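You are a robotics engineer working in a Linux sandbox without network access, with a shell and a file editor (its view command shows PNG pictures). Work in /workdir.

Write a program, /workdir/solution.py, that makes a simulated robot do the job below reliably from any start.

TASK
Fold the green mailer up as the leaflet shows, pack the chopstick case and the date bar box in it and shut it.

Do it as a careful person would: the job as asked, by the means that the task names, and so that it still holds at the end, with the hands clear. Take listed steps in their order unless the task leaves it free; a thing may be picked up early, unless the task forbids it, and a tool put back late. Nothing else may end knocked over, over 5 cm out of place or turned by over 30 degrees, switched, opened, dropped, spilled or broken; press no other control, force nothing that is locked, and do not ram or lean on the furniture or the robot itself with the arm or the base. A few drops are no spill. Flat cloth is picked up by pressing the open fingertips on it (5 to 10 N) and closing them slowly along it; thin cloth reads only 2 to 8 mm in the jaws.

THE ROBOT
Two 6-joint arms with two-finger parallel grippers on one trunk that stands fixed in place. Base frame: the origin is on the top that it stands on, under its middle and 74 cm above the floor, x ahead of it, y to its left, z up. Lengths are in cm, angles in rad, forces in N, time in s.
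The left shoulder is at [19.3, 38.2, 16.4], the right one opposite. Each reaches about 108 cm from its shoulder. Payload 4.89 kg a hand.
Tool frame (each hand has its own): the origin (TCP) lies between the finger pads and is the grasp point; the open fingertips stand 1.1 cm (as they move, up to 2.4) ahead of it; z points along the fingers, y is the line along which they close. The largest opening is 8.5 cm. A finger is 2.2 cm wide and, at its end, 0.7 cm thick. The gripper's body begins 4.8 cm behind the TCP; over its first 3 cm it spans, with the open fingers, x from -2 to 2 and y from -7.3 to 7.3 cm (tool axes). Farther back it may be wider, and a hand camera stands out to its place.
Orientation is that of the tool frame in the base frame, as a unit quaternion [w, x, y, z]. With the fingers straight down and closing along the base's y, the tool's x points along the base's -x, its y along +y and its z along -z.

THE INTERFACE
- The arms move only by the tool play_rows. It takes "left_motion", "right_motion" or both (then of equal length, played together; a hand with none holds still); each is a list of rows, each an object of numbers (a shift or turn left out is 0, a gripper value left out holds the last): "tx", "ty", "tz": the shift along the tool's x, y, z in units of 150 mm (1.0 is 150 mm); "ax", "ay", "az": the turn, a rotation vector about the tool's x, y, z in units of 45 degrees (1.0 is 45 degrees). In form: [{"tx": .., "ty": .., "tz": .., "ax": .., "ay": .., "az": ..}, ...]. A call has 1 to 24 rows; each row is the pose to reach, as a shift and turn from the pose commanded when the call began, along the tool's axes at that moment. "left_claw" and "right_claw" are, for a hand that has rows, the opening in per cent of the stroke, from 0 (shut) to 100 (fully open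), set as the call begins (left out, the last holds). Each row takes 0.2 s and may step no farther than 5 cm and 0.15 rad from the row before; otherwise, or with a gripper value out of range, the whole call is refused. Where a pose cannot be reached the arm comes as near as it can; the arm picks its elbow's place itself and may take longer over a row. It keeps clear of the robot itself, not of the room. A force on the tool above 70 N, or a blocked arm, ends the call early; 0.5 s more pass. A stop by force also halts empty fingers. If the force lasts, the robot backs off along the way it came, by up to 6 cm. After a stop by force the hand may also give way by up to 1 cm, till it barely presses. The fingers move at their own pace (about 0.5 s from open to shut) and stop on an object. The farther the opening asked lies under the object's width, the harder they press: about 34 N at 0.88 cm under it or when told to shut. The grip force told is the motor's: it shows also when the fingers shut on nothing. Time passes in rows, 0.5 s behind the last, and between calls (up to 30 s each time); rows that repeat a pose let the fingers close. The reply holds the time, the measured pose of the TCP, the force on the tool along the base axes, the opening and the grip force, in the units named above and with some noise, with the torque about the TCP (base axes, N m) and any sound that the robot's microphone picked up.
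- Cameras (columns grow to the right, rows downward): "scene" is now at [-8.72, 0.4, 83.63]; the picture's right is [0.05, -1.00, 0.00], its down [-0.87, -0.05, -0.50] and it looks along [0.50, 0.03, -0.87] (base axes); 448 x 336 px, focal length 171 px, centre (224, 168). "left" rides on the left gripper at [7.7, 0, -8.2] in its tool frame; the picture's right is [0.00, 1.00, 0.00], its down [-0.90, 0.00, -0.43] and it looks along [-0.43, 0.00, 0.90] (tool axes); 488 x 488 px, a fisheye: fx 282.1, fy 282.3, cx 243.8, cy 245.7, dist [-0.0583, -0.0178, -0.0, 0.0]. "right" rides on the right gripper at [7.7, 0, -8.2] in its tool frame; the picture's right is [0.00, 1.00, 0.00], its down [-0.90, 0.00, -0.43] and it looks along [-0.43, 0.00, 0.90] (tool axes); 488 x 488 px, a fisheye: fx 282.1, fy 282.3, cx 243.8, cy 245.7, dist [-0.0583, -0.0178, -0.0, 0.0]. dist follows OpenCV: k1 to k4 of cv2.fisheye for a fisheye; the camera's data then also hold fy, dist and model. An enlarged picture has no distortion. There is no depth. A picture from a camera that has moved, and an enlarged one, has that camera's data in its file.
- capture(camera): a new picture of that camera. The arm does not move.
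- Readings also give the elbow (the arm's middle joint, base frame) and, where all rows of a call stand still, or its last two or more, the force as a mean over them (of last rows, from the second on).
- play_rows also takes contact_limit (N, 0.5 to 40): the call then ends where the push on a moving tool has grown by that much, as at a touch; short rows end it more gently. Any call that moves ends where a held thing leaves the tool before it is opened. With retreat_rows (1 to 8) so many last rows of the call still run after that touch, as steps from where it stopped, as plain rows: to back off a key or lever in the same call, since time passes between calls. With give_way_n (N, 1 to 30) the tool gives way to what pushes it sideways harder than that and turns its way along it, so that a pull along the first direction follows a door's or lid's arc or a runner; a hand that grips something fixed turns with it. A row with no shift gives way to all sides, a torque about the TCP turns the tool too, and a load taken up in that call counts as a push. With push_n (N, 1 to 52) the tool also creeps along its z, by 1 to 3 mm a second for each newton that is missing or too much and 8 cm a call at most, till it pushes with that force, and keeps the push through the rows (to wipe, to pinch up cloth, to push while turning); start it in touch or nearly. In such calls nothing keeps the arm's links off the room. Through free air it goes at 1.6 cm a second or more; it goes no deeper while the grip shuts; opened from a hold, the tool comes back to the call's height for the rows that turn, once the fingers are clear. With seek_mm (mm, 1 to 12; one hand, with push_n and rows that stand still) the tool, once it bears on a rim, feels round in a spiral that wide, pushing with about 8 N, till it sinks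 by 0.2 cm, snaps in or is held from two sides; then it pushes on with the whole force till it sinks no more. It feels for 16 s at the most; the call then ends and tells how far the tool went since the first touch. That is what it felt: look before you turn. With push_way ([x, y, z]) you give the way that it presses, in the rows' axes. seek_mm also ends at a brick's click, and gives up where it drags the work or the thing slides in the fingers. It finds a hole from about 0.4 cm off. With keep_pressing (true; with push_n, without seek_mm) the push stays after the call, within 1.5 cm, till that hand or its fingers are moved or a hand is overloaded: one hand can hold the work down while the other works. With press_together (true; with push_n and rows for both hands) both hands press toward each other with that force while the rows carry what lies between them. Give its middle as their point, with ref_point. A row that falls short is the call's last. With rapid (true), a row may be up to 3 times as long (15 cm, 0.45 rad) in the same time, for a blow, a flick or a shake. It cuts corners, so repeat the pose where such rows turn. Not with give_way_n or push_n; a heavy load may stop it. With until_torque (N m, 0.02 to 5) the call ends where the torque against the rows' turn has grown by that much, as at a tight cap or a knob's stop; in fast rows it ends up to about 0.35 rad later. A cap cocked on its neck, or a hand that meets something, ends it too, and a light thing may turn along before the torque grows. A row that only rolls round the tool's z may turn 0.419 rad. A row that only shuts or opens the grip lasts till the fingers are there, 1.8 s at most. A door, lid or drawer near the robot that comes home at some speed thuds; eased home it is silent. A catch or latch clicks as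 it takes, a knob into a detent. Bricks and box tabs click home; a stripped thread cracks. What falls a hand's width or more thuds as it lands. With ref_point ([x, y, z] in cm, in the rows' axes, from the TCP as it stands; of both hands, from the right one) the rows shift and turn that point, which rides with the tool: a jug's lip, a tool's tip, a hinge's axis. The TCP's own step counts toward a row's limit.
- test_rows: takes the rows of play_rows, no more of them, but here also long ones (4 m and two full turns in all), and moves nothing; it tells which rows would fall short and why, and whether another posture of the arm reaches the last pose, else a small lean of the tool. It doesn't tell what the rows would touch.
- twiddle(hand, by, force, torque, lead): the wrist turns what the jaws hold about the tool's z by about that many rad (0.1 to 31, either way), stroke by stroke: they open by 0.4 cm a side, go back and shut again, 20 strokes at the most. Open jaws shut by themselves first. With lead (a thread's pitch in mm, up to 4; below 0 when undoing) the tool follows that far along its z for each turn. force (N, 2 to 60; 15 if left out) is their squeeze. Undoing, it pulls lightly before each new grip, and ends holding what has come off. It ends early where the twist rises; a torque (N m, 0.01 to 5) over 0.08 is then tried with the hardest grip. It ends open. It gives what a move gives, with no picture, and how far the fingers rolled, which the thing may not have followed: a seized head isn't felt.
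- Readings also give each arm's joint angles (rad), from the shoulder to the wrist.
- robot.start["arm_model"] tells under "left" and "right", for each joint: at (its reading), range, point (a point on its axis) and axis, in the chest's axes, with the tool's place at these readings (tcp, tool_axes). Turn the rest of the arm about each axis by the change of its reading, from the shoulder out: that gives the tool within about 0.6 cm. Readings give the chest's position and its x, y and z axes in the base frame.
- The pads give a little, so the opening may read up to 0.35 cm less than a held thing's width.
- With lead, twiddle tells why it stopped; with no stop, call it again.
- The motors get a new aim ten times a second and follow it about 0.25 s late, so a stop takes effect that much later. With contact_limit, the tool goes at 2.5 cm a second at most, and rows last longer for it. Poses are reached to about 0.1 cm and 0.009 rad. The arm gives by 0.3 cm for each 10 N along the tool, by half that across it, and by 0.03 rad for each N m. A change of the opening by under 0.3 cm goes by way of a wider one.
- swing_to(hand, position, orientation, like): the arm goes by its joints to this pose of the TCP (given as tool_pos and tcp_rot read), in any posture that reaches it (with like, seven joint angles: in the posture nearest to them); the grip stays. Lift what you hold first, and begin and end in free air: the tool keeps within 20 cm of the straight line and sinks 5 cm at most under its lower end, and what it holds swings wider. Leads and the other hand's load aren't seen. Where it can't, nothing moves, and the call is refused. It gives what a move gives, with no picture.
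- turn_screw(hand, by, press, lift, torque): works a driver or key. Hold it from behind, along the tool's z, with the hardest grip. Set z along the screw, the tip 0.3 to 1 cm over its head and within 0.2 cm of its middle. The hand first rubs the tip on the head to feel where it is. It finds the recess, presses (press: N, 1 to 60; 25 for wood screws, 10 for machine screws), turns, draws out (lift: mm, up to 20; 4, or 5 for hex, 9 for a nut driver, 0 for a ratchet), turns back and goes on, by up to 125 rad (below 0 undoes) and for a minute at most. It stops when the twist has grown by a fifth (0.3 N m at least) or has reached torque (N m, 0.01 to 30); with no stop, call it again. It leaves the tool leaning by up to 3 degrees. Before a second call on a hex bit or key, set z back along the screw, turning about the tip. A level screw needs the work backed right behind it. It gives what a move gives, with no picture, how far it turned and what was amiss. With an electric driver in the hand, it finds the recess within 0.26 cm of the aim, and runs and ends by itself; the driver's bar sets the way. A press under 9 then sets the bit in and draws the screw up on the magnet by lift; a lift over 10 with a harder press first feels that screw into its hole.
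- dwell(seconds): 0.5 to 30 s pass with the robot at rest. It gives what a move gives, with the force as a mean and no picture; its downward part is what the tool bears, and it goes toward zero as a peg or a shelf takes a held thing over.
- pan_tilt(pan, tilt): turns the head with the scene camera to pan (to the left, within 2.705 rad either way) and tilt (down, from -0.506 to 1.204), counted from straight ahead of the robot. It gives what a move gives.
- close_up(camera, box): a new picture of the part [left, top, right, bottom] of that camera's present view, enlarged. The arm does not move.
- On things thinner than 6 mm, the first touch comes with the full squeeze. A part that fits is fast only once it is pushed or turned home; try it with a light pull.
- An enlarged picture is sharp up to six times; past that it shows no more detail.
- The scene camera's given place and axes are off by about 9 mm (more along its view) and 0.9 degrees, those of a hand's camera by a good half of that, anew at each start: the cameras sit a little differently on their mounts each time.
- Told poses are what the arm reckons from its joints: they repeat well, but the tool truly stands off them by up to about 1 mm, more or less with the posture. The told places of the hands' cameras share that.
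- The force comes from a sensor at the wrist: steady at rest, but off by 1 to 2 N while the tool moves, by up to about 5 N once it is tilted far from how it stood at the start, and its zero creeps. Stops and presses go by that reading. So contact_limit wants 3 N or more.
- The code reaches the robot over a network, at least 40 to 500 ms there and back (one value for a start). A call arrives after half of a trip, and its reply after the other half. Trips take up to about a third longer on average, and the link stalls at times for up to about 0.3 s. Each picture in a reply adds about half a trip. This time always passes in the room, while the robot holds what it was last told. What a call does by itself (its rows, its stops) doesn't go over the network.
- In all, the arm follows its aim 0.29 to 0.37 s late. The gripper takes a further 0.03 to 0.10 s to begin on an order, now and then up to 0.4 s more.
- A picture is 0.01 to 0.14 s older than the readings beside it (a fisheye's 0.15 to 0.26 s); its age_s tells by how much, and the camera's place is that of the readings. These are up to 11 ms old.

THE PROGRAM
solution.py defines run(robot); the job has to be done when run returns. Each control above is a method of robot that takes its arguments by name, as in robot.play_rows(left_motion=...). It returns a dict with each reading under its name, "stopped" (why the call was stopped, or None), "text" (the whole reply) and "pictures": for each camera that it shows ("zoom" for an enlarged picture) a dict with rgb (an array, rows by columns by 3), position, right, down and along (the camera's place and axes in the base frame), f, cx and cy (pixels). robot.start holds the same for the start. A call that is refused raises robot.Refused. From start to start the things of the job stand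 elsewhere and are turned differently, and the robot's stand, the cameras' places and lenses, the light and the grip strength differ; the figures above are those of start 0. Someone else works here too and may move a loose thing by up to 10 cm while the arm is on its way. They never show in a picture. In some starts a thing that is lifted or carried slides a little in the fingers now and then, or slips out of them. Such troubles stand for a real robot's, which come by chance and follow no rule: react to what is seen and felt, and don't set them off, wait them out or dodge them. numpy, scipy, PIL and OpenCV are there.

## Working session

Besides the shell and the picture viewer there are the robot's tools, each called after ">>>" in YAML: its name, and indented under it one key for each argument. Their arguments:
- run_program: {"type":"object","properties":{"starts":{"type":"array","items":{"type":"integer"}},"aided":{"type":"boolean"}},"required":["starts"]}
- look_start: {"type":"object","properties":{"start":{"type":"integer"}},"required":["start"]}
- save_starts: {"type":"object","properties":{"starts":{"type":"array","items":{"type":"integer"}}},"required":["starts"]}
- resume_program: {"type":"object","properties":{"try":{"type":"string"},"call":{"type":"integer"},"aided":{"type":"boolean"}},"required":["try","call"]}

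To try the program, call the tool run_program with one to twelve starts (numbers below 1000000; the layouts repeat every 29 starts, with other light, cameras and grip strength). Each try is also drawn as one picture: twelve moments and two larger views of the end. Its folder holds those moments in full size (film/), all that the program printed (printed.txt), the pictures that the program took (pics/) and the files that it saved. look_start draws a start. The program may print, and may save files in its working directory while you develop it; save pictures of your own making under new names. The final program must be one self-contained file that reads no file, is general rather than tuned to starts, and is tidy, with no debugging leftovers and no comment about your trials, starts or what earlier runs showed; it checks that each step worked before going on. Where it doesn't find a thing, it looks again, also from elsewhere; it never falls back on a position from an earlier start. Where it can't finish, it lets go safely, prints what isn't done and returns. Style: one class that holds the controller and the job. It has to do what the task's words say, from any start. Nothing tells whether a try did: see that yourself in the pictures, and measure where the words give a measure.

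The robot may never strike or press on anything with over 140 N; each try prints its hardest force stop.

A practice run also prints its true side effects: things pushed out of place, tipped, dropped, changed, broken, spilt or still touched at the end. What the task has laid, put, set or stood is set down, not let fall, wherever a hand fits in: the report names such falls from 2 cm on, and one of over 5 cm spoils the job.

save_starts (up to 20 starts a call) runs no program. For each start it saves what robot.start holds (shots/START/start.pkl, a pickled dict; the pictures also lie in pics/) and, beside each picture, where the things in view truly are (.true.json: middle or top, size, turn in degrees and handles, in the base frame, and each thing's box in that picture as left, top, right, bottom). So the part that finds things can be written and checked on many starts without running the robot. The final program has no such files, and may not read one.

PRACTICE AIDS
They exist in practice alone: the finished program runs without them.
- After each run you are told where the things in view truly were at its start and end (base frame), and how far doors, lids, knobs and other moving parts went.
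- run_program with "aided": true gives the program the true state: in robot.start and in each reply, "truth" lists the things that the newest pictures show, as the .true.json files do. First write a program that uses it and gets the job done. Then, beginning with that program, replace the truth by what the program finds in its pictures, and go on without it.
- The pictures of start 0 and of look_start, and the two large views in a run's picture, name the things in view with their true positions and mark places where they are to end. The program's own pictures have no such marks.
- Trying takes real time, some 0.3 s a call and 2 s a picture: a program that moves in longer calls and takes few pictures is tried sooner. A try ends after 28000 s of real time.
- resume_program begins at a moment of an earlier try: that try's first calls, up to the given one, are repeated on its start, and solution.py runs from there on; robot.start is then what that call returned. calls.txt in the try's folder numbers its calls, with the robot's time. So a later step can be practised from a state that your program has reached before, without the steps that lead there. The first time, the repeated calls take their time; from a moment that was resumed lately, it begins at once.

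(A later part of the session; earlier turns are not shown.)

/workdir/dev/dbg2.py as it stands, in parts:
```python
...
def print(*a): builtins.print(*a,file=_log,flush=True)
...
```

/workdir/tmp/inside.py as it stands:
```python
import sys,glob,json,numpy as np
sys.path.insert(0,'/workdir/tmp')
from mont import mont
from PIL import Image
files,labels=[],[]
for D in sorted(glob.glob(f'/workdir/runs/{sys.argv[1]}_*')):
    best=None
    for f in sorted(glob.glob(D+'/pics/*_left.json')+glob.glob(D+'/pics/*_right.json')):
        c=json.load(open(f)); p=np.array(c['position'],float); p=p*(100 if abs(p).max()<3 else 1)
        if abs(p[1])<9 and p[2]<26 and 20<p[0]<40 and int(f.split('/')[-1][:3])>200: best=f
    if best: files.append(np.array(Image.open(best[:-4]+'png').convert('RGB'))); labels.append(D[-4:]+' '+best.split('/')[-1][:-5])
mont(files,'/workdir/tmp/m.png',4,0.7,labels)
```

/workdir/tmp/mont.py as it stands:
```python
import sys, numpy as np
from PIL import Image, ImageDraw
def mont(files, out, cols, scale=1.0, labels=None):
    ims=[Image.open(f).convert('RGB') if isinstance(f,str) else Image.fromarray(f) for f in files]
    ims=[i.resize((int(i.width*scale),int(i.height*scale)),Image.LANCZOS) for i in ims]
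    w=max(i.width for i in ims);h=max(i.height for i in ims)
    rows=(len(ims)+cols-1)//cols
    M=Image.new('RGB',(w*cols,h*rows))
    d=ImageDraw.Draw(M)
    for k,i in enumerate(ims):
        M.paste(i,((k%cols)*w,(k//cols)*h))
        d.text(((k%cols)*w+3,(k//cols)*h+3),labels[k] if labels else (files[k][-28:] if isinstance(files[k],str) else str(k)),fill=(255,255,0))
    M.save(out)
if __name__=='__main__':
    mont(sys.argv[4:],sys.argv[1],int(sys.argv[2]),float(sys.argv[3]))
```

```bash
cd /workdir && cmp solution.py tmp/final_068.py && echo same && python3 tmp/inside.py 069 && python3 - <<'E'
import sys,glob,numpy as np
sys.path.insert(0,'tmp')
from mont import mont
from PIL import Image
ims,l=[],[]
for D in sorted(glob.glob('runs/069_*')):
    im=Image.open(D+'/film.png').convert('RGB')
    ims.append(np.array(im.crop((960,400,1280,600)))); l.append('        '+D[-4:])
mont(ims,'tmp/e.png',4,1.2,l)
E
for d in runs/068_* runs/069_*; do echo "$d: $(cat $d/printed.txt | tr '\n' '|')"; done
```

```text
same
runs/068_start2031: 
runs/068_start2035: 
runs/068_start2037: 
runs/068_start2039: 
runs/068_start2040: 
runs/068_start2043: 
runs/068_start2047: 
runs/068_start2048: 
runs/068_start2050: 
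runs/068_start2051: Starting a step again: the chopstick case has slipped out of the jaws|
runs/068_start2054: 
runs/068_start2057: 
runs/069_start2032: 
runs/069_start2033: 
runs/069_start2042: 
runs/069_start2044: 
runs/069_start2045: 
runs/069_start2046: 
runs/069_start2049: 
runs/069_start2052: 
runs/069_start2053: 
runs/069_start2055: 
runs/069_start2056: Starting a step again: the panel's edge was not felt|
runs/069_start2058: 
```

View /workdir/tmp/m.png

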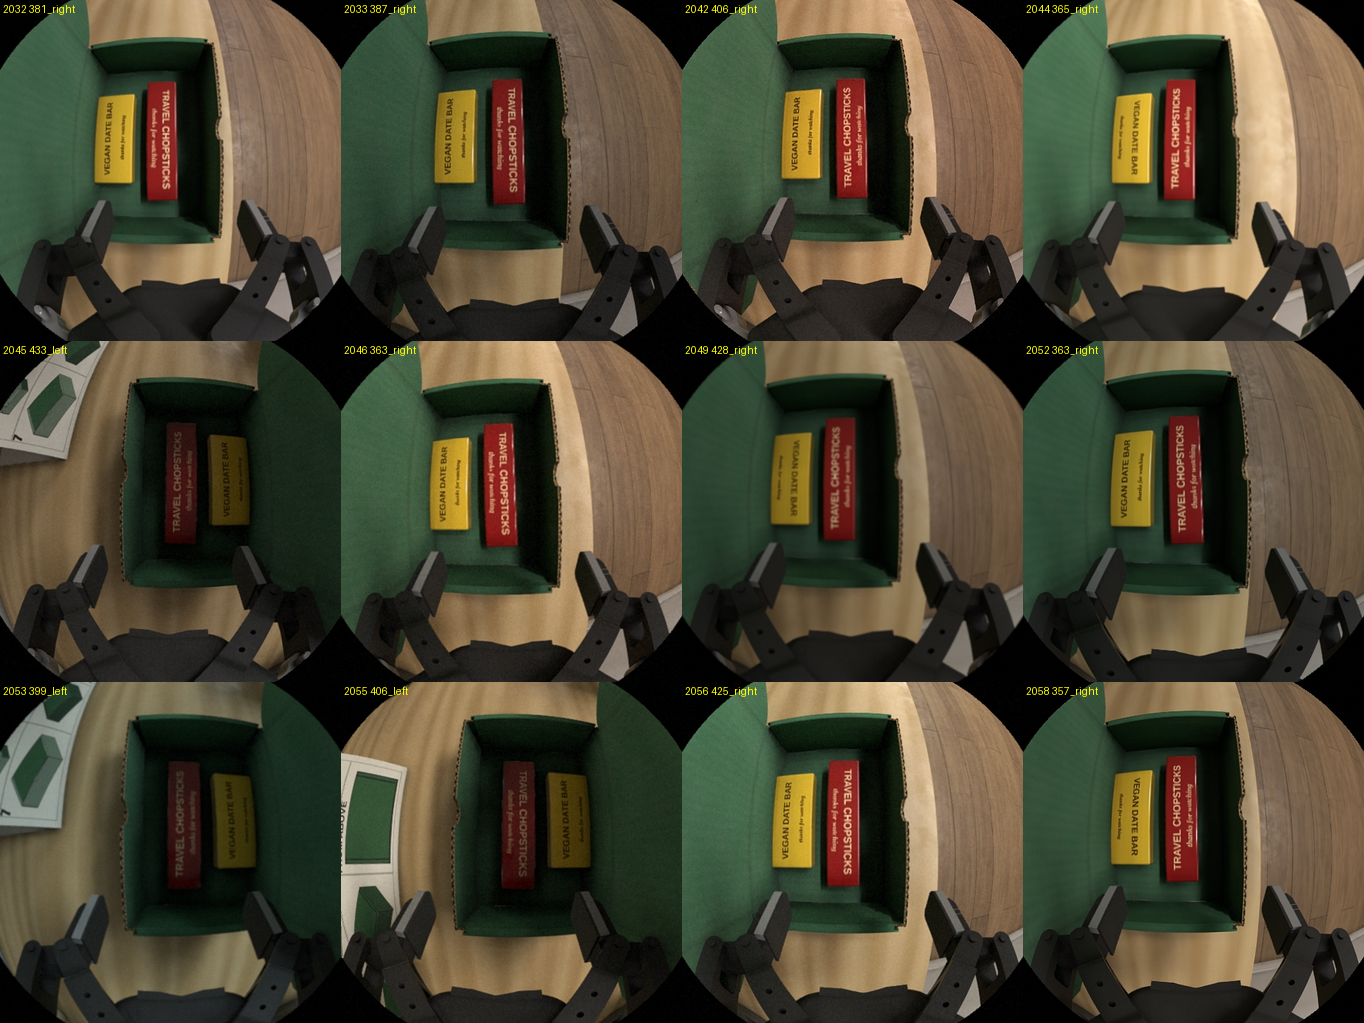

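View /workdir/tmp/e.png

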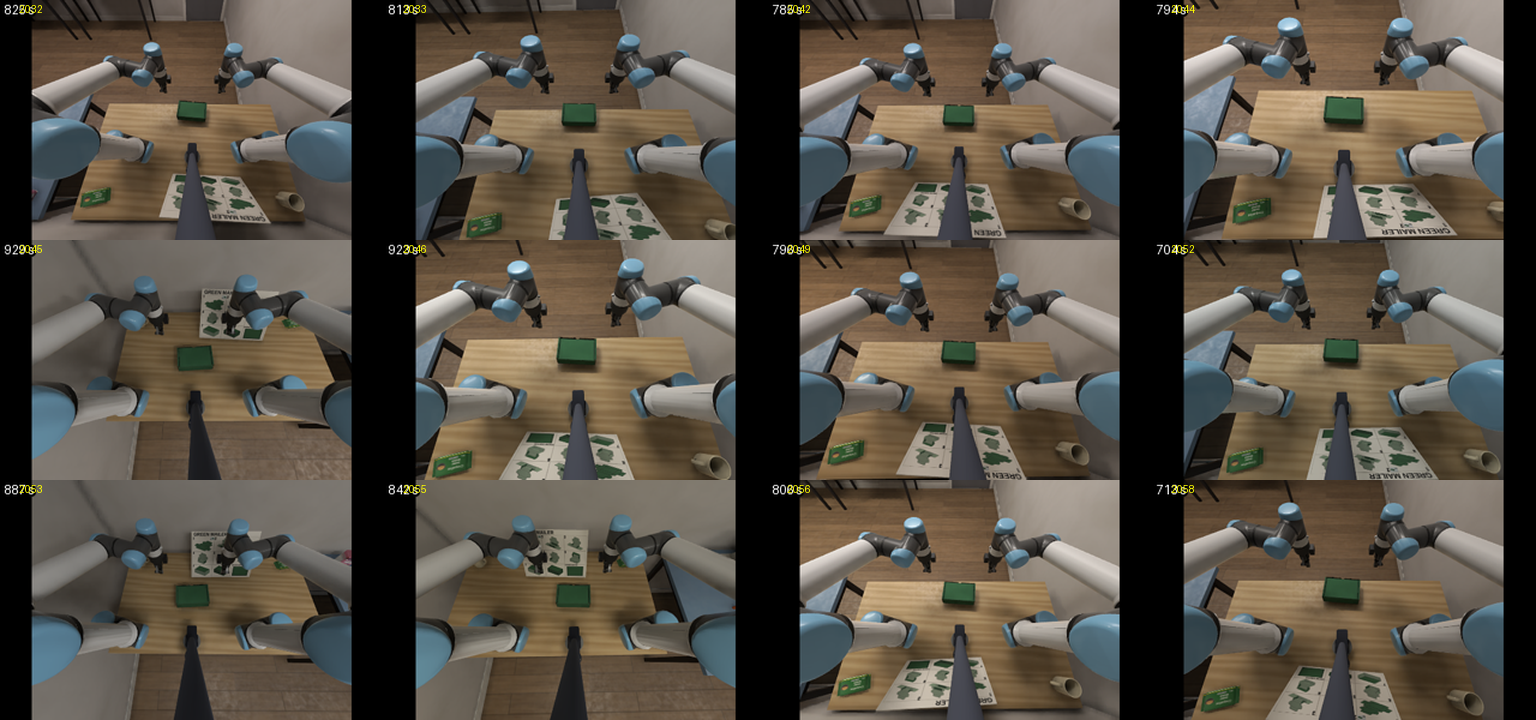

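```bash
cd /workdir && grep -nE "^(import|from|class|def) " solution.py; echo ---; grep -nE "open\(|pickle|imwrite|\.save\(|truth|np\.load|debug|DEBUG|TODO|time\.sleep" solution.py; echo ---; grep -niE "trial|earlier run|start [0-9]|run [0-9]" solution.py; echo ---; grep -n "print(" solution.py; python3 -m pyflakes solution.py 2>&1 | head; python3 -c "import ast;ast.parse(open('solution.py').read());print('ok')"; sed -n 1,30p solution.py
```

```text
7:from functools import partial
8:from itertools import product
9:from types import SimpleNamespace
11:import cv2
12:import numpy as np
13:from scipy.ndimage import map_coordinates
14:from scipy.optimize import least_squares
15:from scipy.spatial.transform import Rotation
45:def unit(v):
50:def spin(axis, degrees):
54:def rotvec(R):
58:def sin(degrees):
62:def cos(degrees):
66:def wrap(degrees, period=360):
70:def sweep(a, b, step):
74:def axes(z, x):
81:def leaning(u, v, camera):
86:def tip(width):
91:def shifted(pose, by):
95:def line(a, b, step=4.8, turn=0.14, long_way=False):
111:def mirrored(half):
115:def make_thing(name, colour, thickness, panels, **more):
126:def make_item(name, colour, length, width, height):
131:def make_mailer():
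152:def frame_of(state):
156:def plates(thing, state, marks=None):
168:def points_of(thing):
174:def project(view, points, mounts):
188:def shades(view, colour):
203:def pick(image, pixels):
207:def silhouette(view, outlines, fine=1):
217:def outline_marks(view, faces, mounts):
233:def find_edges(view, colour, spots, normals, reach):
248:class Job:
1361:def run(robot):
---
---
---
1343:                print("Starting a step again:", trouble)
1357:            print("Stopped because %s. Not done: %s." % (trouble, "; ".join(name for name, _, _ in todo)))
python3.13: No module named pyflakes
ok
"""Fold the green mailer, pack the chopstick case and the date bar box in it, and shut it.

Lengths are in cm. The mailer's own frame has u along its length, v toward its lid and z up from the table;
a side is +1 or -1 along u. That frame may be flipped along u, which mirrors the whole job and swaps the hands.
Creases are named by the panel that they carry, and their angles are in degrees.
"""
from functools import partial
from itertools import product
from types import SimpleNamespace

import cv2
import numpy as np
from scipy.ndimage import map_coordinates
from scipy.optimize import least_squares
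from scipy.spatial.transform import Rotation

HANDS = ("left", "right")
U, V, UP = np.eye(3)
DOWN = -UP
PLACE = ("x", "y", "yaw")

STROKE = 8.5
SHUT_TIP = (0.0, 0.0, 2.4)
GIVE = 0.035  # cm that the arm yields for each newton
CLEAR_OF_FOOT = 34.0  # a hand in transit keeps so far from its arm's foot
ELBOW_BACK = -21.0  # a wall may stand behind or beside the table: the elbows stay ahead of this,
ELBOW_SIDES = 48.0, 52.0, 60.0  # and within the first of these to either side that lets the work be done,
WRIST_SIDE = 60.0  # and the wrists within this, unless the work itself lies farther out
ROLL_RANGE = 2.92
```

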